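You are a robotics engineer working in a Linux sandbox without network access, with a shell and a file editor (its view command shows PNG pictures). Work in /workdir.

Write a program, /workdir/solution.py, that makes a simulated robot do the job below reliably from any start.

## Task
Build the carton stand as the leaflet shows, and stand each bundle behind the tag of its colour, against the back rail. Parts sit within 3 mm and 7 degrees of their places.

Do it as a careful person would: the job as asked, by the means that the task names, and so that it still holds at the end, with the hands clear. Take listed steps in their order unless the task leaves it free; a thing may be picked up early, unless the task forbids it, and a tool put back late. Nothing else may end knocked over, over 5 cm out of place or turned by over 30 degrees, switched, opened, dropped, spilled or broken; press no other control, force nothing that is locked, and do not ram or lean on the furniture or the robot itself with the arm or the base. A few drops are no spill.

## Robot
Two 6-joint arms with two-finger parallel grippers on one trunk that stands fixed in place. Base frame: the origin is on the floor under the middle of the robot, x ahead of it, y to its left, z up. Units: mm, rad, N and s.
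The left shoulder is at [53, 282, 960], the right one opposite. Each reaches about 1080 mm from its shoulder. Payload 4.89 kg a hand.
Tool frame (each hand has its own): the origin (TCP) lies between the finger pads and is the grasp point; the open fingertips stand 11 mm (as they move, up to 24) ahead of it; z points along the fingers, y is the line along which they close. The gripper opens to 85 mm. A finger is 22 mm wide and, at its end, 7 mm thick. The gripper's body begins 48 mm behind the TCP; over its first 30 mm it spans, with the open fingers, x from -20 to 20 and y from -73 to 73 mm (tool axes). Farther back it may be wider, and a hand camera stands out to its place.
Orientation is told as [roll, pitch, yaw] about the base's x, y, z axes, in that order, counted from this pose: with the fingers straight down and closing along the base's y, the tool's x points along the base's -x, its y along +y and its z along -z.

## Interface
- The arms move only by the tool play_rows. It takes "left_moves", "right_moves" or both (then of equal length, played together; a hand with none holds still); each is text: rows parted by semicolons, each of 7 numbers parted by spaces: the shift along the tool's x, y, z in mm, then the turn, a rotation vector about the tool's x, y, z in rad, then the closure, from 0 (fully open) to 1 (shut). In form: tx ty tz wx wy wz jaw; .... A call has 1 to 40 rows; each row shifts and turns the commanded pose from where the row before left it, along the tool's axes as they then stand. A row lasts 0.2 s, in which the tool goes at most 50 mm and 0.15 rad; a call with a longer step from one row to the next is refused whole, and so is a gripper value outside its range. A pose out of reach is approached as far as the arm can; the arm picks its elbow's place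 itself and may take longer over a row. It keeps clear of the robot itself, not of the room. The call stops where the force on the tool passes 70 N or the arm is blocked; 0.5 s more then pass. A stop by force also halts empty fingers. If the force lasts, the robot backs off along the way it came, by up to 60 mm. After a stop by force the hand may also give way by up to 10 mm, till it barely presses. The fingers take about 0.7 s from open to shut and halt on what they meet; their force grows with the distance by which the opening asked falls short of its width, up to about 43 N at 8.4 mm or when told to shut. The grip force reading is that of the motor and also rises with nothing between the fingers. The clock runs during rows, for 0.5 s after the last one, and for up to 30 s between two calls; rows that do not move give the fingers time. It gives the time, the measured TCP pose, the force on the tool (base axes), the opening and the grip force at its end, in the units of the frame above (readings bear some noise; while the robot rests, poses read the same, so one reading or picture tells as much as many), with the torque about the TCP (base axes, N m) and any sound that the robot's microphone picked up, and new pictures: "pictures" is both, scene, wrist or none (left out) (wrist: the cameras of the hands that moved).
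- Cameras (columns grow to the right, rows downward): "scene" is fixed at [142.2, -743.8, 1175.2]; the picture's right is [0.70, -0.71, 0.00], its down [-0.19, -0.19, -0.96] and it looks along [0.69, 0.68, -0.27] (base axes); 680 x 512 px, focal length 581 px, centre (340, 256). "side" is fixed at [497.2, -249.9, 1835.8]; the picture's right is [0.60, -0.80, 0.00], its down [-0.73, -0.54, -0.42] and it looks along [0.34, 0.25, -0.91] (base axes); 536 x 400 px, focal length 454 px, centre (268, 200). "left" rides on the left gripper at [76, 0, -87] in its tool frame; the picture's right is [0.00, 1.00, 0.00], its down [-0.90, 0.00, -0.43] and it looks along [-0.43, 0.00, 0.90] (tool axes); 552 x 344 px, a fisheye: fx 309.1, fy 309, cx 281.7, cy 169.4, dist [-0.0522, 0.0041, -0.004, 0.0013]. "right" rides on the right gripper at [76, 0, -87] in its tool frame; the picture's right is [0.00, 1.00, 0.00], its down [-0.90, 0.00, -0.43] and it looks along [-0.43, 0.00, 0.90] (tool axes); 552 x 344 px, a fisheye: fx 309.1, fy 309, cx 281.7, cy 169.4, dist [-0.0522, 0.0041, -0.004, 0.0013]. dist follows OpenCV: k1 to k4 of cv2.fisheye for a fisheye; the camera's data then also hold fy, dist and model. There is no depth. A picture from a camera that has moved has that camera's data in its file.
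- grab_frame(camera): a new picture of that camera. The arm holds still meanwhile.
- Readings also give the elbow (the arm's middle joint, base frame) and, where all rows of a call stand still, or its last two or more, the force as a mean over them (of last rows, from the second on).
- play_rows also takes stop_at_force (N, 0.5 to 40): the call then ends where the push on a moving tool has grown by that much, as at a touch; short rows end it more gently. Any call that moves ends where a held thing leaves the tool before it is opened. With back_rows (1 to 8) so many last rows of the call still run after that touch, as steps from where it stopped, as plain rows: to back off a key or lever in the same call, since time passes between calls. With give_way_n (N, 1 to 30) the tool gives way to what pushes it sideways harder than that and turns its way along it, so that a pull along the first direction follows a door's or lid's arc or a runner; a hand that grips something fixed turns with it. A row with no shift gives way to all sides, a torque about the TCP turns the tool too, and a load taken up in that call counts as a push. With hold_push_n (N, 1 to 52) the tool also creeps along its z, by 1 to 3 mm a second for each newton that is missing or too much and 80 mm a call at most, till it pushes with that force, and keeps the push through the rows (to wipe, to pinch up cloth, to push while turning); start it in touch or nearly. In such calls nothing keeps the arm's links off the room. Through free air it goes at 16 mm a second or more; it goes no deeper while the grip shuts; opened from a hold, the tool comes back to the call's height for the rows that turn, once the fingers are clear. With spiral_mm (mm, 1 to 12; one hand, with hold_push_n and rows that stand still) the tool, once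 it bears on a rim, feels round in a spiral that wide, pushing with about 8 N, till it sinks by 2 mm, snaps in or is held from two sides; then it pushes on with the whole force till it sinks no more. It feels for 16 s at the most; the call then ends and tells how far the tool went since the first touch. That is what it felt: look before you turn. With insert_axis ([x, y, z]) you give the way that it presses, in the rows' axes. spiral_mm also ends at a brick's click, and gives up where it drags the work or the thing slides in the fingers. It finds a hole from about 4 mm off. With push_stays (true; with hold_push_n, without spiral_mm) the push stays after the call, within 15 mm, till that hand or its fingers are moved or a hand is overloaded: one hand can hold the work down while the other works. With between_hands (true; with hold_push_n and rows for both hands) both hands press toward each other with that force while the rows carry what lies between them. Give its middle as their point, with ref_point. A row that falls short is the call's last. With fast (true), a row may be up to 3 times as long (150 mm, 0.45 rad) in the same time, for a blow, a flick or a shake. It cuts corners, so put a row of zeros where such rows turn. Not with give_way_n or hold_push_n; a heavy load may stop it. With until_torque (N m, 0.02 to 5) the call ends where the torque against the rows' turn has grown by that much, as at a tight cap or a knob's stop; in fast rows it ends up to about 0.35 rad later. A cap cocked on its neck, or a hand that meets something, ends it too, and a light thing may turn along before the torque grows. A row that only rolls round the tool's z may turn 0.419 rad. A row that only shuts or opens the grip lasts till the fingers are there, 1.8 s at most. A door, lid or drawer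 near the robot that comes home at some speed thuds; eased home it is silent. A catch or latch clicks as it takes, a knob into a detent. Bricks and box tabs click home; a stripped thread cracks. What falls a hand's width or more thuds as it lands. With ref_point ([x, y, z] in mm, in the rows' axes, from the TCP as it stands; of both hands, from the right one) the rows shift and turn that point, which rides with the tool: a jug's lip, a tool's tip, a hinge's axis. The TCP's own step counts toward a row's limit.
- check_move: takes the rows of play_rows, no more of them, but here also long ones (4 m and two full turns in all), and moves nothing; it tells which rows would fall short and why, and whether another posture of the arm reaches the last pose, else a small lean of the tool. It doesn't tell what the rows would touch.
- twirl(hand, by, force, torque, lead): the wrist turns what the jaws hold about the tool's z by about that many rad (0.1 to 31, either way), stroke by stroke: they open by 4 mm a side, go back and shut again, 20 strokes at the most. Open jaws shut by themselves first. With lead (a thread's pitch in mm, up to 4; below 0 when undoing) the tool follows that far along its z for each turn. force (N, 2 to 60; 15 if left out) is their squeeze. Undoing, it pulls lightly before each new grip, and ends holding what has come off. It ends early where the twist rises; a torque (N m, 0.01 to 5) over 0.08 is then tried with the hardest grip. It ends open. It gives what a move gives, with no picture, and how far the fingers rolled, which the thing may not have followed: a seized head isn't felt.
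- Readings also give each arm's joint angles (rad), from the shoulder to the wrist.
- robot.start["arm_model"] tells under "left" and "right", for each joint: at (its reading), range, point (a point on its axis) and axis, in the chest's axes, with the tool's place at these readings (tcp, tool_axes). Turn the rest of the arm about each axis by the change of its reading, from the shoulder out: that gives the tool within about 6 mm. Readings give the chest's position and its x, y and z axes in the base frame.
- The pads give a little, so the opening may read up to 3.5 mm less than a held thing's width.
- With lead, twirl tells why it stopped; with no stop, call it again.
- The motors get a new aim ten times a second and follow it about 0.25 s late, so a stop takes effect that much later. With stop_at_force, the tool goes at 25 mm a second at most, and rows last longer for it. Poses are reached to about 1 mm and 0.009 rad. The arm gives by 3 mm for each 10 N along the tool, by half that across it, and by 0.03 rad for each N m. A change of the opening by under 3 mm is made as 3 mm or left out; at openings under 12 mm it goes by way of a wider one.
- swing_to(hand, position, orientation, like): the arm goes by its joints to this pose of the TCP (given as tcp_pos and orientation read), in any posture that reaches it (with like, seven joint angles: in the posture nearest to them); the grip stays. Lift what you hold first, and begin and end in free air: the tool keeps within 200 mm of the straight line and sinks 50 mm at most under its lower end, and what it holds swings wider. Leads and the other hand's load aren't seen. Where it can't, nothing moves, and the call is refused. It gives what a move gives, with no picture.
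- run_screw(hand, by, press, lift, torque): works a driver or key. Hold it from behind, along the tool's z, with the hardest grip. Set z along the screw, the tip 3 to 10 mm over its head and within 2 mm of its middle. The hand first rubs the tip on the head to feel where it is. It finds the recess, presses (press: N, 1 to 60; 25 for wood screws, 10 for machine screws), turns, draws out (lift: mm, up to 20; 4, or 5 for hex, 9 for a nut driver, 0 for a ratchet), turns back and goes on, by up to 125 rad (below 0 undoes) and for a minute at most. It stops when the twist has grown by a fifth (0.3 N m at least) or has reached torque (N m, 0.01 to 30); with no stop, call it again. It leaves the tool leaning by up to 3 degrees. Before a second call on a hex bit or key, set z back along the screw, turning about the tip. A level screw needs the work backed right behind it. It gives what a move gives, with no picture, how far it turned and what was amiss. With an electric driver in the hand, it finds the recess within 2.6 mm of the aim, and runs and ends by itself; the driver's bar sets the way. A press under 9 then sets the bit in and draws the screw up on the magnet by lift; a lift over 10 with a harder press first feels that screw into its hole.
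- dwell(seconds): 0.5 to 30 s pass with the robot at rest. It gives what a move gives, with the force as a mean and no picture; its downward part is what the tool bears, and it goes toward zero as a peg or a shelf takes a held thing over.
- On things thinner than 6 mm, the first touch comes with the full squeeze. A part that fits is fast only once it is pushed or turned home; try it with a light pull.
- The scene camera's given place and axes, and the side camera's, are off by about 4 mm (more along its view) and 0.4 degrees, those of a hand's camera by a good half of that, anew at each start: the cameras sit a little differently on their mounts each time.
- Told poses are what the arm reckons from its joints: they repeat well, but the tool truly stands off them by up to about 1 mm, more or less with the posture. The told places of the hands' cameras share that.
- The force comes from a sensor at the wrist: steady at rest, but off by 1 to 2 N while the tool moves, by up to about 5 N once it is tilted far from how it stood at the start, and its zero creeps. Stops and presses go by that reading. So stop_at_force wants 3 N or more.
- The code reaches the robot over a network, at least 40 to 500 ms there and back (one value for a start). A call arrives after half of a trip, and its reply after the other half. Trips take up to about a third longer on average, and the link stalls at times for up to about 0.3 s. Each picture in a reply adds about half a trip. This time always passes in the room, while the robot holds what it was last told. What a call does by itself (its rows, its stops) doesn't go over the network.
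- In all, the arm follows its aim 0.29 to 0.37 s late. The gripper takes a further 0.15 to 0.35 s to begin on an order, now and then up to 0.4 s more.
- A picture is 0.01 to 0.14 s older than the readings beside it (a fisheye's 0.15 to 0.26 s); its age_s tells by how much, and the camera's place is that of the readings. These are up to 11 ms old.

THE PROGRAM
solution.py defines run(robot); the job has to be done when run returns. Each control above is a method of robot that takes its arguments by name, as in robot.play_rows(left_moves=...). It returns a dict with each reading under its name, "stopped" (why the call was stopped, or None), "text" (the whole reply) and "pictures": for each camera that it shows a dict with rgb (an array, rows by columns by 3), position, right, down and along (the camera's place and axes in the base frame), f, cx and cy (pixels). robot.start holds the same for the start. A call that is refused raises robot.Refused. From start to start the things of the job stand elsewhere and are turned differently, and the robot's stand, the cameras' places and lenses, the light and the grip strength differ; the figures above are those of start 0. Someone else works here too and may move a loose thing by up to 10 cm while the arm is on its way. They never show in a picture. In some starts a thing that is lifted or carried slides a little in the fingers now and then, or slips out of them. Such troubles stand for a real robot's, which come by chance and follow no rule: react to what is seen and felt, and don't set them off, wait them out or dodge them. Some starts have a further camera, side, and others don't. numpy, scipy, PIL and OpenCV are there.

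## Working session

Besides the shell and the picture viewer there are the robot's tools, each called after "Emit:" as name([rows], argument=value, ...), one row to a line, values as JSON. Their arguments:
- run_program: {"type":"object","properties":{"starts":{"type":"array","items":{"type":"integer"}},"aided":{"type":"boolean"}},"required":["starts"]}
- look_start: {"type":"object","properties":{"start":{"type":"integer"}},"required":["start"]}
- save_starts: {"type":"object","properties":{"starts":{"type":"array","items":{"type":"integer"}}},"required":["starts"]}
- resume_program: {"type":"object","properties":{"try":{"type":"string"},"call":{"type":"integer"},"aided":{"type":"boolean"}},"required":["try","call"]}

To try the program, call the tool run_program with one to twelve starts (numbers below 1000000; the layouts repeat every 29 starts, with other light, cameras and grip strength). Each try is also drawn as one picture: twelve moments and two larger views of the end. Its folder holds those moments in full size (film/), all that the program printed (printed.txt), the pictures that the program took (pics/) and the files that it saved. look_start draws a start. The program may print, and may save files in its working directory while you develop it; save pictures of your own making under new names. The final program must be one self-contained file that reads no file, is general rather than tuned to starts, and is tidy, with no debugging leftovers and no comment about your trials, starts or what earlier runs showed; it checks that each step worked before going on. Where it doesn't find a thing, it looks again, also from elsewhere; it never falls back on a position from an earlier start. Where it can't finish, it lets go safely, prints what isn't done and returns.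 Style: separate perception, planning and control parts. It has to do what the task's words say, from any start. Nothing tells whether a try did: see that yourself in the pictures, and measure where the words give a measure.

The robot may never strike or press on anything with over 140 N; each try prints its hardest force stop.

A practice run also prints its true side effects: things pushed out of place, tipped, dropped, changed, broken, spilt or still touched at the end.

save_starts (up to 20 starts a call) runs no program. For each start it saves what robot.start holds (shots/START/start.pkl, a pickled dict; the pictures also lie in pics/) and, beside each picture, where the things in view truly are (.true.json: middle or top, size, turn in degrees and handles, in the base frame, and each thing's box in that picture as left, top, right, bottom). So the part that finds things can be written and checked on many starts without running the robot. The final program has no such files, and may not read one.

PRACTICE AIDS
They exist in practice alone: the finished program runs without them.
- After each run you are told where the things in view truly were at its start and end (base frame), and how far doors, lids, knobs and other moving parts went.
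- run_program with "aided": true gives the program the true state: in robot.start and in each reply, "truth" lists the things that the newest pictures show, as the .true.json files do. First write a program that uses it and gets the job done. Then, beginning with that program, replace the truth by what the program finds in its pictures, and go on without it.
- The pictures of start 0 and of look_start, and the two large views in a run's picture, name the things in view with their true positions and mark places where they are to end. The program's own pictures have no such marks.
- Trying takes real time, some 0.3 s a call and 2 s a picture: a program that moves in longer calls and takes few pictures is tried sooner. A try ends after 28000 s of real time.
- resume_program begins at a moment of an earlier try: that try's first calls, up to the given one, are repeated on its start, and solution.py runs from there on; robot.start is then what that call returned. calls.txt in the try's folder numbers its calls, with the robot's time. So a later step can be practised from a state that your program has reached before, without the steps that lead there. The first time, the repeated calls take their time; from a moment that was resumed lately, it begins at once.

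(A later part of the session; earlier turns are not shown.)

```bash
cd /workdir; cat src/a_geometry.py src/b_kit.py src/c_robot.py
```

```text
"""Builds the carton stand as its leaflet shows and stands the four bundles in it.

The parts of the program, in order:
  geometry    poses, boxes, the kit as the leaflet gives it, the arm and the hand
  perception  finds the parts in the hand cameras' pictures and fits their shapes to the edges
  planning    chooses grasps, viewpoints and paths that are in reach and keep clear
  control     plays the planned motions on the robot
  job         takes the leaflet's steps in order and checks each one
Units are mm, rad and N. A pose is a 4 x 4 matrix in the robot's base frame.
"""
import itertools
from collections import namedtuple
from contextlib import suppress
from functools import cached_property, lru_cache

import cv2
import numpy as np
from scipy.ndimage import distance_transform_edt
from scipy.spatial.transform import Rotation

# ======================================================================================
# Geometry
# ======================================================================================

X, Y, Z = np.eye(3)
DEG = np.pi / 180
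HANDS = ("left", "right")


def unit(v):
    return v / (np.linalg.norm(v, axis=-1, keepdims=True) + 1e-12)


def dot(a, b):
    return (a * b).sum(-1)


def turn(rotvec):
    return cv2.Rodrigues(np.asarray(rotvec, float))[0]


def rotvec_of(rotation):
    return Rotation.from_matrix(rotation).as_rotvec()


def pose(position=(0, 0, 0), rotation=np.eye(3)):
    matrix = np.eye(4)
    matrix[:3, :3], matrix[:3, 3] = rotation, position
    return matrix


def inverse(a):
    return pose(-a[:3, :3].T @ a[:3, 3], a[:3, :3].T)


def apply(a, points):
    return np.asarray(points, float) @ a[:3, :3].T + a[:3, 3]


def shifted(a, shift):
    return pose(a[:3, 3] + shift, a[:3, :3])


def nudged(a, twist):
    """The pose shifted by twist[:3] and turned about its own origin by twist[3:]."""
    return pose(a[:3, 3] + twist[:3], turn(twist[3:]) @ a[:3, :3])


def twist_between(a, b):
    return np.r_[b[:3, 3] - a[:3, 3], rotvec_of(b[:3, :3] @ a[:3, :3].T)]


def gap_between(a, b):
    """The distance and the angle between two poses."""
    twist = twist_between(a, b)
    return np.linalg.norm(twist[:3]), np.linalg.norm(twist[3:])


def close(a, b, distance, angle):
    return bool(np.all(np.less(gap_between(a, b), (distance, angle))))


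def between(a, b, share):
    return nudged(a, share * twist_between(a, b))


def frame(y_axis, z_axis):
    """The rotation with this z axis whose y axis lies nearest to the given one."""
    x_axis = unit(np.cross(y_axis, z_axis))
    return np.column_stack([x_axis, np.cross(unit(z_axis), x_axis), unit(z_axis)])


class Boxes:
    """A set of oriented boxes."""

    def __init__(self, centres=(), halves=(), axes=None):
        self.centres = np.array(centres, float).reshape(-1, 3)
        self.halves = np.array(halves, float).reshape(-1, 3)
        self.axes = np.tile(np.eye(3), (len(self.centres), 1, 1)) if axes is None else axes

    @staticmethod
    def spanning(*spans):
        """Boxes along the axes, each given as (x0, x1, y0, y1, z0, z1)."""
        spans = np.array(spans, float).reshape(-1, 3, 2)
        return Boxes(spans.mean(2), abs(spans[..., 1] - spans[..., 0]) / 2)

    @staticmethod
    def bar(a, b, across, width, thickness):
        """One box from a to b, of this width along the direction across."""
        a, b = np.array(a, float), np.array(b, float)
        halves = [thickness / 2, width / 2, np.linalg.norm(b - a) / 2]
        return Boxes((a + b) / 2, halves, frame(across, b - a)[None])

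    @staticmethod
    def joined(sets):
        sets = [Boxes(), *sets]
        return Boxes(*(np.concatenate([getattr(s, name) for s in sets]) for name in ("centres", "halves", "axes")))

    def at(self, where):
        return Boxes(apply(where, self.centres), self.halves, where[:3, :3] @ self.axes)

    def grown(self, by):
        return Boxes(self.centres, self.halves + by, self.axes)

    def only(self, keep):
        return Boxes(self.centres[keep], self.halves[keep], self.axes[keep])

    def corners(self):
        signs = np.array(list(itertools.product((-1, 1), repeat=3)))
        return self.centres[:, None] + (signs * self.halves[:, None]) @ self.axes.transpose(0, 2, 1)

    def extents(self):
        return np.einsum("bij,bj->bi", abs(self.axes), self.halves)

    def hides(self, eye, points):
        """Which points have a box between them and the eye."""
        low, high = np.vstack([points, eye]).min(0), np.vstack([points, eye]).max(0)
        extents = self.extents()
        near = self.only(((self.centres + extents > low) & (self.centres - extents < high)).all(1))
        start = (eye - near.centres)[:, None] @ near.axes
        way = (points - eye) @ near.axes + 1e-9
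        first, second = (-near.halves[:, None] - start) / way, (near.halves[:, None] - start) / way
        enter, leave = np.minimum(first, second).max(2), np.maximum(first, second).min(2)
        return ((enter < leave) & (enter < 1) & (leave > 0)).any(0)

    def distance_to(self, other, enough=25.0):
        """The least gap between these boxes and the other's along a separating axis; below 0 they overlap."""
        apart = abs(self.centres[:, None] - other.centres) - self.extents()[:, None] - other.extents()
        i, j = np.nonzero(apart.max(2, initial=-np.inf) < enough)
        if not len(i):
            return enough
        a, b = self.axes[i].transpose(0, 2, 1), other.axes[j].transpose(0, 2, 1)
        crossed = np.cross(a[:, :, None], b[:, None]).reshape(-1, 9, 3)
        axes = unit(np.concatenate([a, b, crossed], 1) + 1e-6 * Z).transpose(0, 2, 1)
        gaps = (abs((other.centres[j] - self.centres[i])[:, None] @ axes)
                - self.halves[i, None] @ abs(a @ axes) - other.halves[j, None] @ abs(b @ axes))
        return min(enough, gaps.max(2).min())


# ---- The kit -------------------------------------------------------------------------
# Each part's origin is the middle of its foot, the base's the middle of its top. As built,
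# x points from the tags to the back rail, y to the left and z up.

BASE_HALF, BASE_THICKNESS = 125.0, 22.0
HOLE_ROWS, HOLE_COLUMNS, HOLE_RADIUS, HOLE_DEPTH = (-20.0, 70.0), (104.0, 52.0, 0.0, -52.0, -104.0), 3.4, 20.0
SLOT_ROW, SLOT_HALF, SLOT_DEPTH = -106.0, (3.5, 17.5), 20.0
PIN_ROW, PIN_OFFSET, PIN_RADIUS, PIN_HEIGHT = 112.0, 80.0, 4.0, 18.0
HOOP_HALF_SPAN, HOOP_BAR, HOOP_BEND, WIRE_RADIUS = 45.0, 83.0, 14.0, 2.8
RAIL_SIZE, RAIL_HOLE_RADIUS = (18.0, 240.0, 28.0), 4.5
TAG_SIZE, TAG_ROUNDING, LETTER_HEIGHT = (6.0, 34.0, 50.0), 3.0, 35.0
BUNDLE_THICKNESS, BAND_AT, BAND_WIDTH = 34.0, 0.28, 22.0
BAYS = {"green": 78.0, "blue": 26.0, "orange": -26.0, "red": -78.0}
BUNDLE_SIZES = {"green": (125.0, 100.0), "blue": (145.0, 110.0), "orange": (165.0, 122.0), "red": (185.0, 136.0)}
ENTRY_DEPTH = {"hoop": HOLE_DEPTH, "rail": PIN_HEIGHT, "tag": SLOT_DEPTH, "bundle": 0.0}
HOLDER_FLOOR = 4.0  # over the board: where hoops and tags stand in their holders
HOLDER_PIECES = {"hoop": (-65, 65, -25, 25, -HOLDER_FLOOR, 20), "tag": (-24, 24, -32, 32, -HOLDER_FLOOR, 14)}
TOLERANCE = (2.1, 5.5 * DEG)
TALLEST = 160.0  # nothing of the kit stands higher over the board

FLAT, WIRE, TIP = range(3)


class Shape:
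    """What a part looks like: boxes for its body, and points on the edges that a camera can see."""

    def __init__(self, kind, tint, boxes):
        self.kind, self.tint, self.boxes = kind, tint, boxes
        self.faces, self.wires, self._samples = [], [], []

    def _edge(self, point, along, outward, normal=(0, 0, 0), beside=(0, 0, 0), form=FLAT, tint=None, depth=np.inf):
        """An edge point of a face with this normal, which reaches depth back from it and may go on into a face beside."""
        self._samples.append((point, along, outward, normal, beside, form, tint or self.tint, depth))

    def rectangle(self, centre, half_a, half_b, folds=(False, False), opening=False, tint=None, spacing=4.0):
        """A face of the part's tint, or an opening in one; its normal is half_a x half_b.

        folds tells, for the sides at +-half_a and +-half_b, whether the tint goes on round the corner.
        """
        centre, normal = np.array(centre, float), unit(np.cross(half_a, half_b))
        corners = centre + np.array([half_a + half_b, half_a - half_b, -half_a - half_b, half_b - half_a])
        if not opening:
            self.faces.append((corners, normal))
        for out, along, fold in ((half_a, half_b, folds[0]), (half_b, half_a, folds[1])):
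            count = max(2, round(2 * np.linalg.norm(along) / spacing))
            for side, step in itertools.product((1, -1), (np.arange(count) + 0.5) * 2 / count - 1):
                outward = side * unit(out)
                self._edge(centre + side * out + step * along, unit(along), -outward if opening else outward,
                           normal, outward * fold, tint=tint, depth=2 * np.linalg.norm(out))

    def hole(self, centre, radius, normal=Z, tint=None):
        angles = np.arange(10) * 2 * np.pi / 10
        spokes = np.outer(np.cos(angles), X) + np.outer(np.sin(angles), Y)
        for spoke in spokes:
            self._edge(centre + radius * spoke, np.cross(normal, spoke), -spoke, normal, tint=tint, depth=2 * radius)

    def block(self, centre, half, open_along_x=False, spacing=4.0):
        """A box in the part's tint; without its two ends along x it is a band."""
        for axis, side in itertools.product(range(int(open_along_x), 3), (1, -1)):
            a, b = (axis + 1) % 3, (axis + 2) % 3
            folds = tuple(not (open_along_x and k == 0) for k in (a, b))
            self.rectangle(centre + side * half[axis] * np.eye(3)[axis], side * half[a] * np.eye(3)[a],
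                           half[b] * np.eye(3)[b], folds, spacing=spacing)

    def wire(self, path, spacing=4.0):
        """A round wire along the path, with round ends."""
        for a, b in zip(path, path[1:]):
            self.wires.append(np.array([a, b]))
            count = max(1, round(np.linalg.norm(b - a) / spacing))
            for side, step in itertools.product((1, -1), (np.arange(count) + 0.5) / count):
                self._edge(a + step * (b - a), side * unit(b - a), (0, 0, 0), form=WIRE)
        for end, inner in ((path[0], path[1]), (path[-1], path[-2])):
            for _ in range(3):
                self._edge(end, (0, 0, 0), unit(end - inner), form=TIP)

    def round_off(self, is_corner):
        self._samples = [sample for sample in self._samples if not is_corner(sample[0])]

    def finished(self):
        columns = [np.array(column) for column in zip(*self._samples)]
        self.points, self.along, self.outward, self.normals, self.beside, self.forms, self.tints, self.depths = columns
        corners = self.boxes.corners().reshape(-1, 3)
        self.middle = (corners.min(0) + corners.max(0)) / 2
        return self


def standing_box(size):
    return Boxes(Z * size[2] / 2, np.array(size) / 2)


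def base_shape():
    pins = [(PIN_ROW - PIN_RADIUS, PIN_ROW + PIN_RADIUS, y - PIN_RADIUS, y + PIN_RADIUS, 0, PIN_HEIGHT)
            for y in (PIN_OFFSET, -PIN_OFFSET)]
    plate = (-BASE_HALF, BASE_HALF, -BASE_HALF, BASE_HALF, -BASE_THICKNESS, 0)
    shape = Shape("base", "yellow", Boxes.spanning(plate, *pins))
    shape.rectangle((0, 0, 0), BASE_HALF * X, BASE_HALF * Y, spacing=12.0)
    for x, y in itertools.product(HOLE_ROWS, HOLE_COLUMNS):
        shape.hole(np.array([x, y, 0]), HOLE_RADIUS, tint="bright")
    for y in BAYS.values():
        shape.rectangle((SLOT_ROW, y, 0), SLOT_HALF[0] * X, SLOT_HALF[1] * Y, opening=True, tint="bright", spacing=5.0)
    return shape.finished()


def hoop_shape():
    bar, r = HOOP_BAR, WIRE_RADIUS
    half = [np.array([HOOP_HALF_SPAN, 0, 3.0])]
    for angle in np.linspace(0, np.pi / 2, 5):
        half.append(np.array([HOOP_HALF_SPAN - HOOP_BEND * (1 - np.cos(angle)), 0, bar - HOOP_BEND * (1 - np.sin(angle))]))
    path = half + [point * [-1, 1, 1] for point in half[::-1]]
    outline = [path[0] - r * Z, path[1], path[5], path[6], path[10], path[11] - r * Z]
    shape = Shape("hoop", "dark", Boxes.joined(Boxes.bar(a, b, Y, 2 * r, 2 * r) for a, b in zip(outline, outline[1:])))
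    shape.wire(path)
    return shape.finished()


def rail_shape():
    shape = Shape("rail", "grey", standing_box(RAIL_SIZE))
    shape.block(Z * RAIL_SIZE[2] / 2, np.array(RAIL_SIZE) / 2, spacing=6.0)
    for y, (z, normal) in itertools.product((PIN_OFFSET, -PIN_OFFSET), ((RAIL_SIZE[2], Z), (0, -Z))):
        shape.hole(np.array([0, y, z]), RAIL_HOLE_RADIUS, normal, tint="bright")
    return shape.finished()


def tag_shape(colour):
    shape, half = Shape("tag", colour, standing_box(TAG_SIZE)), np.array(TAG_SIZE) / 2
    shape.block(Z * half[2], half, spacing=2.0)
    shape.round_off(lambda point: (abs(point - Z * half[2]) > half - TAG_ROUNDING)[1:].all())
    return shape.finished()


def bundle_shape(colour):
    length, height = BUNDLE_SIZES[colour]
    shape = Shape("bundle", colour, standing_box((length, BUNDLE_THICKNESS, height)))
    for side in (1, -1):
        shape.block(np.array([side * BAND_AT * length, 0, height / 2]),
                    np.array([BAND_WIDTH, BUNDLE_THICKNESS, height]) / 2, open_along_x=True)
    return shape.finished()


class Part:
    """One thing of the kit and where it was last seen."""

    def __init__(self, name, shape, places=()):
        self.name, self.shape, self.kind = name, shape, shape.kind
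        self.places = places  # where the leaflet lets it go, in the base's frame
        self.pose = None
        self.seat = None  # its pose in the base's frame, while it sits in one of its places
        self.goal = None  # the place that it is being taken to
        self.picked_at = None  # its pose when it was last taken up
        self.lost_at = None  # the spot at which it went missing
        self.holder = Boxes()  # the piece of the holder that it stands or stood in

    def boxes(self):
        return self.shape.boxes.at(self.pose)

    def middle(self):
        return apply(self.pose, self.shape.middle)

    def lose(self):
        self.lost_at, self.pose, self.seat = self.middle(), None, None

    def in_place(self):
        """Whether it sits in a place as its holes, slot or bay would have it; what is sunk in may lean by its play."""
        anchor = pose(ENTRY_DEPTH[self.kind] / 2 * Z)
        return self.seat is not None and any(close(self.seat @ anchor, place @ anchor, *TOLERANCE) for place in self.places)


def either_way(position):
    return [pose(position), pose(position, turn(np.pi * Z))]


def kit_parts():
    """The base, and the parts of each further step of the leaflet."""
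    hole_pairs = [place for y in HOLE_COLUMNS for place in either_way((np.mean(HOLE_ROWS), y, -HOLE_DEPTH))]
    hoops = [Part(f"hoop {n + 1}", hoop_shape(), hole_pairs) for n in range(len(HOLE_COLUMNS))]
    rail = Part("back rail", rail_shape(), either_way((PIN_ROW, 0, 0)))
    tags = [Part(f"{colour} tag", tag_shape(colour), either_way((SLOT_ROW, y, -SLOT_DEPTH))) for colour, y in BAYS.items()]
    bundles = [Part(f"{colour} bundle", bundle_shape(colour),
                    either_way((PIN_ROW - (RAIL_SIZE[0] + BUNDLE_SIZES[colour][0]) / 2, y, 0)))
               for colour, y in BAYS.items()]
    return Part("base", base_shape()), hoops, rail, tags, bundles


# ---- The arm and the hand ------------------------------------------------------------

SHOULDERS = {"left": np.array([60.0, 420.0, 960.0]), "right": np.array([60.0, -420.0, 960.0])}
UPPER_ARM, FOREARM, WRIST_LINK, WRIST_TO_TCP = 425.0, 392.0, 100.0, 242.0
WRIST_INSET, FOREARM_INSET = 134.0, 7.0
FINGERS_DOWN = np.diag([-1.0, 1.0, -1.0])
FULL_GAP = 85.0
CAMERA_ON_TOOL = pose((76, 0, -87), np.column_stack([Y, unit(np.array([-0.902, 0, -0.431])),
                                                     unit(np.array([-0.431, 0, 0.902]))]))

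Posture = namedtuple("Posture", "stretch bend roll joints")


def posture(hand, tool):
    """How the arm stands, elbow up, for a pose of its tool.

    stretch is the distance that the upper arm and the forearm span, bend the sine of the middle
    wrist joint, roll the last joint's angle, joints the points from the elbow to the gripper.
    """
    inward = -1.0 if hand == "left" else 1.0
    pointing = tool[:3, 2]
    centre = tool[:3, 3] - WRIST_TO_TCP * pointing - SHOULDERS[hand]
    heading = np.arctan2(centre[1], centre[0]) - inward * np.arcsin(min(1.0, WRIST_INSET / np.hypot(*centre[:2])))
    ahead = np.array([np.cos(heading), np.sin(heading), 0])
    aside = np.array([-ahead[1], ahead[0], 0])
    link = np.array([-pointing[2] * aside[1], pointing[2] * aside[0], pointing[0] * aside[1] - pointing[1] * aside[0]])
    bend = np.linalg.norm(link)
    link = link / (bend + 1e-9)
    wrist = centre - WRIST_LINK * link
    stretch = np.hypot(wrist @ ahead, wrist[2])
    cosine = (stretch ** 2 + UPPER_ARM ** 2 - FOREARM ** 2) / (2 * stretch * UPPER_ARM)
    rise = np.arctan2(wrist[2], wrist @ ahead) + np.arccos(np.clip(cosine, -1, 1))
    elbow = UPPER_ARM * (np.cos(rise) * ahead + np.sin(rise) * Z) + inward * FOREARM_INSET * aside
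    joints = [elbow, wrist - inward * (WRIST_INSET - FOREARM_INSET) * aside, wrist, centre, centre + 130 * pointing]
    roll = np.arctan2(link @ tool[:3, 1], -link @ tool[:3, 0])
    return Posture(stretch, bend, roll, np.array(joints) + SHOULDERS[hand])


def arm_boxes(hand, tool):
    joints = posture(hand, tool).joints
    bars = [Boxes.bar(a - 40 * unit(b - a), b + 40 * unit(b - a), unit(np.cross(b - a, Z + 0.01 * X)), 84, 84)
            for a, b in zip(joints[:3], joints[1:4])]
    return Boxes.joined(bars + [Boxes.spanning((-38, 38, -38, 38, -300, -160)).at(tool)])


def fingertip(gap):
    """How far the fingertips stand ahead of the TCP at this opening."""
    return 24.3 - 57.5 * (1 - np.sqrt(1 - ((gap / 2 - 5.5) / 57.5) ** 2))


@lru_cache(maxsize=None)
def gripper_boxes(gap):
    """The gripper in its tool frame, for an opening in whole mm; the last two boxes are the camera's."""
    tip, inner = fingertip(gap), gap / 2
    elbow_y, elbow_z = np.interp(gap, (0, 43, 85), (57, 62, 63)), np.interp(gap, (0, 43, 85), (-65, -77, -90))
    parts = []
    for s in (1, -1):
        parts += [Boxes.spanning((-11, 11, s * inner, s * (inner + 7.5), tip - 38, tip),
                                 (-10, 10, s * (inner + 7.5), s * (inner + 13.5), tip - 41, tip - 5.5),
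                                 (-15, 15, s * (inner + 1), s * (inner + 31), tip - 54, tip - 42)),
                  Boxes.bar((0, s * (inner + 26), tip - 47), (0, s * elbow_y, elbow_z), X, 27, 12),
                  Boxes.bar((0, s * (inner + 8), tip - 52), (0, s * 13, -77), X, 39, 13),
                  Boxes.bar((0, s * (elbow_y + 6), elbow_z), (0, s * 30, -84), X, 27, 16)]
    parts += [Boxes.spanning((-19, 19, -26, 26, -103, -49), (-19, 19, -42, 42, -103, -70),
                             (-36, 36, -36, 36, -160, -103), (-55, -31, -19, 19, -121, -84)),
              Boxes.bar((38, 0, -123), (70, 0, -109), Y, 16, 9),
              Boxes([0, 0, -12], [20, 13, 13]).at(CAMERA_ON_TOOL)]
    return Boxes.joined(parts)


def body_boxes(hand, tool, gap, with_camera=True):
    gripper = gripper_boxes(round(gap))
    gripper = gripper if with_camera else gripper.only(slice(0, -2))
    return Boxes.joined([gripper.at(tool), arm_boxes(hand, tool)])


# in_hand is the part's pose in the tool frame. site lies in the part, between the pads, its y along the closing
# line. A grip that skims is for a thin part that lies flat: the fingertips go down to what it lies on.
Grip = namedtuple("Grip", "in_hand width site skims cost")


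class Arm:
    """Where an arm stands, what it holds and how its camera truly sits on it."""

    def __init__(self, hand):
        self.hand, self.tool, self.gap, self.force = hand, None, FULL_GAP, np.zeros(3)
        self.held, self.grip = None, None
        self.lens, self.camera_fix = None, np.eye(4)

    def boxes(self, with_camera=True):
        return body_boxes(self.hand, self.tool, self.gap, with_camera)

    def load(self):
        return self.held.shape.boxes.at(self.grip.in_hand) if self.held else Boxes()


# ---- The scene -----------------------------------------------------------------------

SHUNNED = 5.0  # the cost of going again where something went wrong
NOWHERE = np.outer((1, -1), (np.inf, np.inf))  # the least and the greatest x and y of nothing
CLUTTER = 55.0  # the height of the small things that lie beside the kit


class Scene:
    """All that is known of the bench: the parts, the arms and the room that is left alone."""

    def __init__(self):
        self.arms = {hand: Arm(hand) for hand in HANDS}
        self.base, self.hoops, self.rail, self.tags, self.bundles = kit_parts()
        self.parts = [self.base, *self.hoops, self.rail, *self.tags, *self.bundles]
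        self.level = None  # the height of the board on which the kit stands
        self.spread = NOWHERE  # the least and the greatest x and y of the kit as laid out
        self.taken_stock = False  # whether all parts have been found once
        self.fence = Boxes()
        self.shunned = []  # (hand, pose of its tool) wherever something went wrong

    def other(self, arm):
        return next(other for other in self.arms.values() if other is not arm)

    def holder_of(self, part):
        return next((arm for arm in self.arms.values() if arm.held is part), None)

    def located(self):
        return [part for part in self.parts if part.pose is not None]

    def seated(self):
        return [part for part in self.parts if part.seat is not None]

    def missing(self):
        return [part for part in self.parts if part.pose is None]

    def solids(self, without=()):
        return Boxes.joined([part.boxes() for part in self.located() if part not in without]
                            + [part.holder for part in self.parts])

    def set_base(self, where):
        self.base.pose = where
        for part in self.seated():
            part.pose = where @ part.seat

    def shun(self, hand, tool):
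        self.shunned.append((hand, tool))

    def aversion(self, hand, tool):
        """A cost for a pose of the tool, by how often something went wrong close to it."""
        return SHUNNED * sum(own == hand and close(tool, bad, 12, 8 * DEG) for own, bad in self.shunned)

    def on_bench(self, points):
        """Which points lie over the stretch of the bench that the kit takes up, beside it or before it."""
        (_, right), (back, left) = self.spread + np.outer((-1, 1), (20, 200)) if self.taken_stock else -NOWHERE
        return (points[..., 0] < back) & (points[..., 1] > right) & (points[..., 1] < left)

    def fence_in(self, unsure=False):
        """Leaves the room over the kit free; if unsure where the parts are, only the room over the tallest.

        Behind the kit the fence leans back, as the leaflet does. It gives way to a part that has fallen off the board.
        """
        unmoved = [boxes for part in self.located() for boxes in (part.holder, part.boxes())[:1 + (part.picked_at is None)]]
        corners = Boxes.joined(unmoved).corners().reshape(-1, 3)[:, :2]
        self.spread = np.array([np.minimum(corners.min(0), self.spread[0]), np.maximum(corners.max(0), self.spread[1])])
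        (front, right), (back, left), level = *self.spread, self.level
        corners = self.solids().corners().reshape(-1, 3)
        spans = [(front - 20, back + 10, right - 10, left + 5, 0, level),
                 (0, 2000, -2000, 2000, 0, level + TALLEST if unsure else min(level, corners[:, 2].min() + 0.5))]
        for side, edge in ((1, left), (-1, right)):
            x, y = np.vstack([corners[side * (corners[:, 1] - edge) > 20, :2] * (1, side), (0, side * edge)]).max(0)
            spans += [(0, 2000, side * (y + 90), side * 2000, 0, level + TALLEST),
                      (x + 50, 2000, edge + side * 90, side * 2000, 0, level + CLUTTER)]
        leaflet = Boxes.spanning((0, 300, -2000, 2000, 0, 320)).at(pose((back + 25, 0, level), turn(25 * DEG * Y)))
        self.fence = Boxes.joined([Boxes.spanning(*spans), leaflet])
```

```bash
cd /workdir; sed -n 1,340p src/d_perception.py
```

```text
# ======================================================================================
# Perception
# ======================================================================================

# For each tint: the mix of red, green and blue that is high on it, and the least step that counts as an edge.
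TINTS = {"yellow": ((0.6, 0.4, -1.0), 7.0), "bright": ((0.5, 0.5, 0.0), 12.0), "dark": ((-1.3, 0.0, 0.3), 12.0),
         "grey": ((-1.0, 0.0, 1.1), 7.0), "red": ((1.0, -1.25, 0.0), 8.0), "orange": ((1.0, -1.2, 0.0), 6.0),
         "green": ((-1.0, 1.0, 0.0), 9.0), "blue": ((-1.0, 0.0, 1.0), 10.0)}
HUES = {"yellow": (43, 10), "red": (2, 11), "orange": (25, 7), "green": (130, 35), "blue": (220, 25)}

# How far a fit may move a pose, as standard deviations of its twist.
STILL = np.array([0.8, 0.8, 0.5, 0.003, 0.003, 0.012])
RESTING = np.array([5, 5, 1.0, 0.006, 0.006, 0.1])
AT_ANY_HEIGHT = np.array([30, 30, 30, 0.005, 0.005, 0.2])
FREE = np.array([4, 4, 4, 0.08, 0.08, 0.08])
SEATED = np.array([1.0, 1.0, 0.6, 0.012, 0.012, 0.012])
RIDING = SEATED / 2
PINCHED = np.array([1.2, 0.6, 1.2, 0.008, 0.015, 0.005])
SLIDING = np.array([5, 0.6, 5, 0.02, 0.12, 0.01])
ROLLING = np.array([0, 0, 0, 0.04, 0, 0])  # what a hoop has more in its holes
ARM_ERROR = np.array([0.6, 0.6, 0.6, 0.001, 0.001, 0.001])
MOUNT_ERROR = np.array([3, 3, 4, 0.006, 0.006, 0.006])
GLOOM = 45.0  # where the picture is darker, a missing edge tells nothing
BLOOM = 0.5  # pixels by which a whole outline may look too wide or too narrow
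# How far edges are looked for, round by round, in mm.
NEAR, MIDDLING, FAR = (2, 1.5, 1), (5, 3, 2, 1.5, 1), (10, 6, 4, 2.5, 1.5, 1)


class Lens:
    """A camera's projection, in its own axes: right, down, along."""

    def __init__(self, picture):
        self.focal = np.array([picture["f"], picture.get("fy", picture["f"])])
        self.centre = np.array([picture["cx"], picture["cy"]])
        self.terms = np.r_[np.asarray(picture["dist"], float)[::-1], 1.0]
        self.size = np.array(picture["rgb"].shape[1::-1])

    def project(self, points):
        radius = np.hypot(points[..., 0], points[..., 1]) + 1e-9
        angle = np.minimum(np.arctan2(radius, points[..., 2]), 1.4)
        scale = angle * np.polyval(self.terms, angle ** 2) / radius
        return points[..., :2] * scale[..., None] * self.focal + self.centre

    def shows(self, pixels, border=4):
        return ((pixels > border) & (pixels < self.size - 1 - border)).all(-1)


class View:
    """One picture of a hand camera, with the camera's pose and the robot's own parts in its way."""

    def __init__(self, picture, arm, scene):
        self.hand, self.lens, self.scene = arm.hand, Lens(picture), scene
        axes = frame(np.array(picture["down"], float), np.array(picture["along"], float))
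        self.pose = pose(picture["position"], axes) @ arm.camera_fix
        self.blind = Boxes.joined(other.boxes(with_camera=other is not arm) for other in scene.arms.values())
        rgb = cv2.GaussianBlur(np.asarray(picture["rgb"], np.float32), (0, 0), 0.6)
        self.rgb = rgb * (150 / max(np.percentile(rgb[..., 1], 90), 30))
        self._channels, self._likeness = {}, {}

    def project(self, points):
        return self.lens.project(apply(inverse(self.pose), points))

    def before_bench(self, points):
        """Which points are seen against the bench round the kit, not against the leaflet or whatever lies about."""
        eye = self.pose[:3, 3]
        share = (eye[2] - (self.scene.level or 0)) / np.maximum(eye[2] - points[:, 2], 1e-3)
        return self.scene.on_bench(eye + share[:, None] * (points - eye))

    def channel(self, tint):
        if tint not in self._channels:
            self._channels[tint] = self.rgb @ np.float32(TINTS[tint][0])
        return self._channels[tint]

    def likeness(self, tint):
        """From 0 to about 1: how much each pixel looks like the tint."""
        if tint not in self._likeness:
            hue, _, value = cv2.split(cv2.cvtColor(cv2.GaussianBlur(self.rgb, (0, 0), 0.8), cv2.COLOR_RGB2HSV))
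            if tint in HUES:
                middle, width = HUES[tint]
                saturation = np.ptp(self.rgb, axis=2) / (value + 15)
                like = np.exp(-0.5 * (((hue - middle + 180) % 360 - 180) / width) ** 2) * (saturation - 0.15) / 0.4
                if tint in ("red", "orange"):
                    like *= np.clip((self.channel(tint) / (value + 15) - 0.02) / 0.15, 0, 1)
            elif tint == "grey":
                like = (2 * self.rgb[..., 2] - self.rgb[..., 0] - 60) / 100
            else:
                like = (cv2.morphologyEx(self.channel(tint), cv2.MORPH_TOPHAT, np.ones((17, 17))) - 15) / 60
            self._likeness[tint] = np.clip(like, 0, 1).astype(np.float32)
        return self._likeness[tint]


def sample(image, pixels):
    pixels = np.asarray(pixels, np.float32)
    return cv2.remap(image, pixels[..., 0], pixels[..., 1], cv2.INTER_LINEAR, borderMode=cv2.BORDER_REPLICATE)


# ---- Fitting shapes to edges ---------------------------------------------------------

Outline = namedtuple("Outline", "index points pixels tangent across slope crease faint")


def outline(lens, camera, shape, where, blockers):
    """The shape's edge points that the camera sees.

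    tangent and across are the edge's directions in the picture, slope is how far the point's
    picture moves across the edge, outward, as the point shifts. At a crease a top meets a side
    of the same tint, and only the light tells them apart. Creases are faint, and so are the
    edges of a face that is seen at a graze.
    """
    eye, rotation, to_camera = camera[:3, 3], where[:3, :3], inverse(camera)
    points = apply(where, shape.points)
    along, outward, normals, beside = (axis @ rotation.T for axis in (shape.along, shape.outward, shape.normals, shape.beside))
    sight = unit(points - eye)
    wire, tip, fold = shape.forms == WIRE, shape.forms == TIP, shape.beside.any(1)
    outward[wire] = unit(np.cross(along[wire], sight[wire]))
    along[tip] = unit(np.cross(outward[tip], sight[tip]))
    outward[tip] = np.cross(sight[tip], along[tip])
    points[wire | tip] += WIRE_RADIUS * outward[wire | tip]
    pixels = lens.project(apply(to_camera, points))
    facing, facing_beside = -dot(normals, sight), -dot(beside, sight)
    crease = (facing_beside > 0.15) & ((normals - beside)[:, 2] > 0.6)
    seen = (wire | tip | ((facing > 0) & (crease | (facing_beside <= 0)))) & (abs(dot(along, sight)) < 0.95)
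    index = np.flatnonzero(seen & lens.shows(pixels))
    points, pixels, outward, crease = points[index], pixels[index], outward[index], crease[index]
    motion = (lens.project(apply(to_camera, points[:, None] + 0.1 * np.eye(3))) - pixels[:, None]) / 0.1
    tangent = unit(np.einsum("nji,nj->ni", motion, along[index]))
    across = tangent[:, ::-1] * [1, -1]
    across *= np.sign(np.einsum("ni,nji,nj->n", across, motion, outward))[:, None]
    slope = np.einsum("ni,nji->nj", across, motion)
    pitch = dot(slope, outward) + 1e-9
    inside = points - np.minimum(2.5 / pitch, 4)[:, None] * outward
    hidden = (blockers.grown(1.2).hides(eye, np.vstack([points, inside])).reshape(2, -1).any(0)
              | shape.boxes.at(where).grown(1.0).hides(eye, points - 16 * sight[index]))
    keep = ~hidden & ((pitch * shape.depths[index] > 2.5) | (fold[index] & ~crease))
    faint = crease | ((shape.forms == FLAT) & (facing < 0.2))[index]
    return Outline(*(column[keep] for column in (index, points, pixels, tangent, across, slope, crease, faint)))


Edges = namedtuple("Edges", "points slope miss found scale")


def find_edges(view, camera, shape, where, blockers, reach):
    """Looks across each visible edge of the shape, reach mm to both sides, for that edge in the picture.

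    For each edge point: miss is how many pixels farther out the edge was found, found whether
    it was, and scale the pixels that 1 mm takes.
    """
    index, points, pixels, tangent, across, slope, crease, faint = outline(view.lens, camera, shape, where, blockers)
    if not len(index):
        return Edges(points, slope, np.zeros(0), np.zeros(0, bool), np.zeros(0))
    scale = np.linalg.norm(slope, axis=1)
    span = np.clip(reach * scale, 2.0, 30.0)
    steps = np.arange(-np.ceil(span.max()) - 0.5, np.ceil(span.max()) + 0.6, 0.5)
    tints = np.where(crease, "bright", shape.tints[index])
    least = np.array([TINTS[tint][1] for tint in tints])

    def drops(origins):
        """By how much the tint falls off outward, at each step from the origins."""
        line = origins[:, None] + np.arange(steps[0] - 1, steps[-1] + 1.1, 0.5)[:, None] * across[:, None]
        profile = np.zeros(line.shape[:2])
        for tint in set(tints):
            rows = tints == tint
            profile[rows] = np.mean([sample(view.channel(tint), line[rows] + k * tangent[rows, None]) for k in (-1, 0, 1)], 0)
        return profile[:, :-4] - profile[:, 4:]

    drop = drops(pixels)
    strength = np.maximum(drop, 0)
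    if shape.wires:
        other_side = -drops(pixels - 2 * WIRE_RADIUS * scale[:, None] * across) * (shape.forms[index] == WIRE)[:, None]
        strength = np.sqrt(strength * (np.maximum(cv2.dilate(other_side, np.ones((1, 5))), 0) + least[:, None]))
    peaks = (drop[:, 1:-1] >= drop[:, :-2]) & (drop[:, 1:-1] > drop[:, 2:]) & (abs(steps[1:-1]) <= span[:, None])
    worth = peaks * strength[:, 1:-1] * np.exp(-0.5 * (steps[1:-1] / (0.8 * span[:, None])) ** 2)
    best, rows = worth.argmax(1) + 1, np.arange(len(index))
    before, top, after = (drop[rows, best + k] for k in (-1, 0, 1))
    miss = steps[best] + np.clip(0.25 * (after - before) / np.maximum(2 * top - before - after, 1e-6), -0.25, 0.25)
    found = (worth.max(1) > 0) & (top > least)
    lit = sample(view.rgb, pixels[:, None] + np.array([-2.5, 2.5])[:, None] * across[:, None]).max((1, 2)) > GLOOM
    telling = lit & ~faint & view.before_bench(points)
    return Edges(*(column[found | telling] for column in (points, slope, miss, found, scale)))


def lever(edges, pivot):
    """How each edge point's picture moves with a twist along and about the pivot's axes."""
    return np.hstack([edges.slope @ pivot[:3, :3], np.cross(edges.points - pivot[:3, 3], edges.slope) @ pivot[:3, :3]])


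def support_of(rows, hits):
    """How well the edges that were found bear out a pose, from 0 to 1.

    It is their share of all visible edges, but less where those that tell of some one way of
    moving are missing, as the ends are for a rail that has slid along its length.
    """
    rows = rows / (np.linalg.norm(rows[:, :3], axis=1, keepdims=True) + 1e-9) * np.repeat([1, 0.008], 3)
    found, visible = (some.T @ some + 2 * np.eye(6) for some in (rows[hits], rows))
    return min(hits.sum() / max(len(hits), 1), 0.3 + np.linalg.eigvals(np.linalg.solve(visible, found)).real.min())


class Item:
    """A shape to be fitted: a first guess at its pose, and its leeway along and about the axes of a pivot."""

    def __init__(self, shape, guess, leeway, pivot=None, rides=False):
        self.shape, self.guess, self.leeway = shape, guess, leeway
        self.pivot = pose(apply(guess, shape.middle)) if pivot is None else pivot
        self.rides = rides  # whether it also moves with the first item of the fit

    def motion(self, twist):
        return self.pivot @ nudged(np.eye(4), twist) @ inverse(self.pivot)


Fit = namedtuple("Fit", "pose support count")


def fit(views, items, others, reaches, mounts=None):
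    """Fits the items' poses to the edges in the views, all together; gives a Fit for each.

    others are the boxes that may hide them. Each view's own pose gives by the arm's error. With
    mounts, a dict, the cameras' true places on the hands are fitted too and entered there. count
    is the number of visible edge points; the first item's include those of all that ride on it.
    """
    hands = sorted({view.hand for view in views}) if mounts is not None else []
    leeway = np.concatenate([item.leeway for item in items] + [ARM_ERROR] * len(views) + [MOUNT_ERROR] * len(hands))
    state = np.zeros((len(leeway) // 6, 6))
    rounds, repeats = [*reaches, None], 3
    while rounds:
        reach = rounds.pop(0)
        motions = [item.motion(twist) for item, twist in zip(items, state)]
        motions = [motions[0] @ motion if item.rides else motion for item, motion in zip(items, motions)]
        poses = [motion @ item.guess for item, motion in zip(items, motions)]
        bodies = [item.shape.boxes.at(where) for item, where in zip(items, poses)]
        normal, pull = np.diag(leeway ** -2.0), -state.ravel() / leeway ** 2
        levers, hits = [[] for _ in items], [[] for _ in items]
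        for (v, view), (i, item) in itertools.product(enumerate(views, len(items)), enumerate(items)):
            m = len(items) + len(views) + hands.index(view.hand) if hands else None
            camera = (view.pose @ nudged(np.eye(4), state[m]) if hands else view.pose) @ nudged(np.eye(4), state[v])
            blockers = Boxes.joined([others, view.blind, *bodies[:i], *bodies[i + 1:]])
            edges = find_edges(view, camera, item.shape, poses[i], blockers, reach or 1)
            rows = np.zeros((len(edges.miss), *state.shape))
            rows[:, [v, m] if hands else [v]] = -lever(edges, camera)[:, None]
            for k in (i, 0) if item.rides else (i,):
                rows[:, k] = lever(edges, motions[k] @ items[k].pivot)
                levers[k].append(rows[:, k])
                hits[k].append(edges.found & (abs(edges.miss) < np.maximum(0.8 * edges.scale, 1.2)))
            rows = rows.reshape(len(rows), state.size)
            width = np.maximum(0.4 * (reach or 1) * edges.scale, 0.8)
            weight = edges.found / (1 + (edges.miss / width) ** 2) ** 2
            weighted = rows.T * weight
            weighted -= np.outer(weighted.sum(1), weight) / (weight.sum() + BLOOM ** -2)
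            normal += weighted @ rows
            pull += weighted @ edges.miss
        if reach:
            step = np.linalg.solve(normal, pull).reshape(-1, 6)
            state += step
            if repeats and reach > 2 and abs(step[:len(items), :3]).max() > reach / 3:
                rounds, repeats = [reach, *rounds], repeats - 1
    if hands:
        mounts.update({hand: nudged(np.eye(4), twist) for hand, twist in zip(hands, state[-len(hands):])})
    return [Fit(where, support_of(np.vstack(levers[i]), np.concatenate(hits[i])), sum(map(len, hits[i])))
            for i, where in enumerate(poses)]


def likeliest(views, trials, others):
    """Makes each trial, (items, reaches), till one fits well; a later one counts only if it is clearly better."""
    best, best_worth = None, -1
    for items, reaches in trials:
        fits = fit(views, items, others, reaches)
        worth = (fits[0].support + fits[-1].support) / 2
        if worth > best_worth + 0.05:
            best, best_worth = fits, worth
        if best_worth > 0.92:
            break
    return best


def convincing(result):
    return result.count >= 30 and result.support >= 0.68


def beyond_doubt(result):
    return result.count > 100 and result.support > 0.85


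def refuted(result, least_count=30):
    return result.count >= least_count and result.support < 0.5


def clearest(views, shape, where, blockers):
    """The few views that show the shape at this pose best."""
    def shown(view):
        return np.linalg.norm(outline(view.lens, view.pose, shape, where, Boxes.joined([blockers, view.blind])).slope)

    return sorted(views, key=shown)[-4:]


# ---- Searching -----------------------------------------------------------------------

def top_pattern(shape, heading, cell):
    """The upright shape from above as a template that sums to zero, and the height of what it shows."""
    rotation = turn(heading * Z)
    tops = [corners @ rotation.T for corners, normal in shape.faces if normal[2] > 0.9]
    wires = [ends @ rotation.T for ends in shape.wires]
    height = max(piece[:, 2].max() for piece in tops + wires)
    rim = 50 if shape.kind == "base" else 10
    half = int((np.linalg.norm(shape.boxes.corners()[..., :2], axis=-1).max() + 1.5 * rim) / cell)
    inside, body = np.zeros((2, 2 * half + 1, 2 * half + 1), np.uint8)

    def pixels(points):
        return np.round((points[:, :2] / cell + half) * 16).astype(np.int32)

    for corners in tops:
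        cv2.fillConvexPoly(inside, pixels(corners), 1, shift=4)
    for ends in wires:
        if ends[:, 2].min() > height - 2:
            cv2.polylines(inside, [pixels(ends)], False, 1, max(1, int(2 * WIRE_RADIUS / cell) - 1), shift=4)
    for corners in shape.boxes.corners():
        cv2.fillConvexPoly(body, cv2.convexHull(pixels(corners @ rotation.T)), 1, shift=4)
    ring = int(rim / cell) * 2 + 1
    outside = cv2.dilate(body, np.ones((ring, ring), np.uint8)) * (1 - inside)
    return (inside / inside.sum() - outside / outside.sum()).astype(np.float32), height


def search_upright(views, shape, level, area, count, others):
    """First guesses at the shape's pose, best first, where it stands upright on a top at this level.

    area is (x0, x1, y0, y1). The views are laid flat at the height of the shape's top and compared
    with its pattern at every heading.
    """
    cell = {"base": 4.0, "rail": 3.0, "bundle": 3.0}.get(shape.kind, 2.0)
    origin_z = level - shape.boxes.corners()[..., 2].min()
    template, height = top_pattern(shape, 0, cell)
    pad = len(template) // 2
    xs, ys = (np.arange(low - pad * cell, high + pad * cell, cell) for low, high in (area[:2], area[2:]))
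    plane = np.stack([*np.meshgrid(xs, ys), np.full((len(ys), len(xs)), origin_z + height)], -1)
    total, weights = np.zeros((2, *plane.shape[:2]), np.float32)
    for view in views:
        pixels = view.project(plane)
        coarse, hiding = plane[::4, ::4], Boxes.joined([view.blind, others]).grown(1.2)
        hidden = np.array([hiding.hides(view.pose[:3, 3], row) for row in coarse], np.float32)
        clear = cv2.resize(hidden, plane.shape[1::-1]) < 0.1
        weight = view.lens.shows(pixels) * clear * (300 / np.linalg.norm(plane - view.pose[:3, 3], axis=2)) ** 2
        total += weight * sample(view.likeness(shape.tint), pixels)
```

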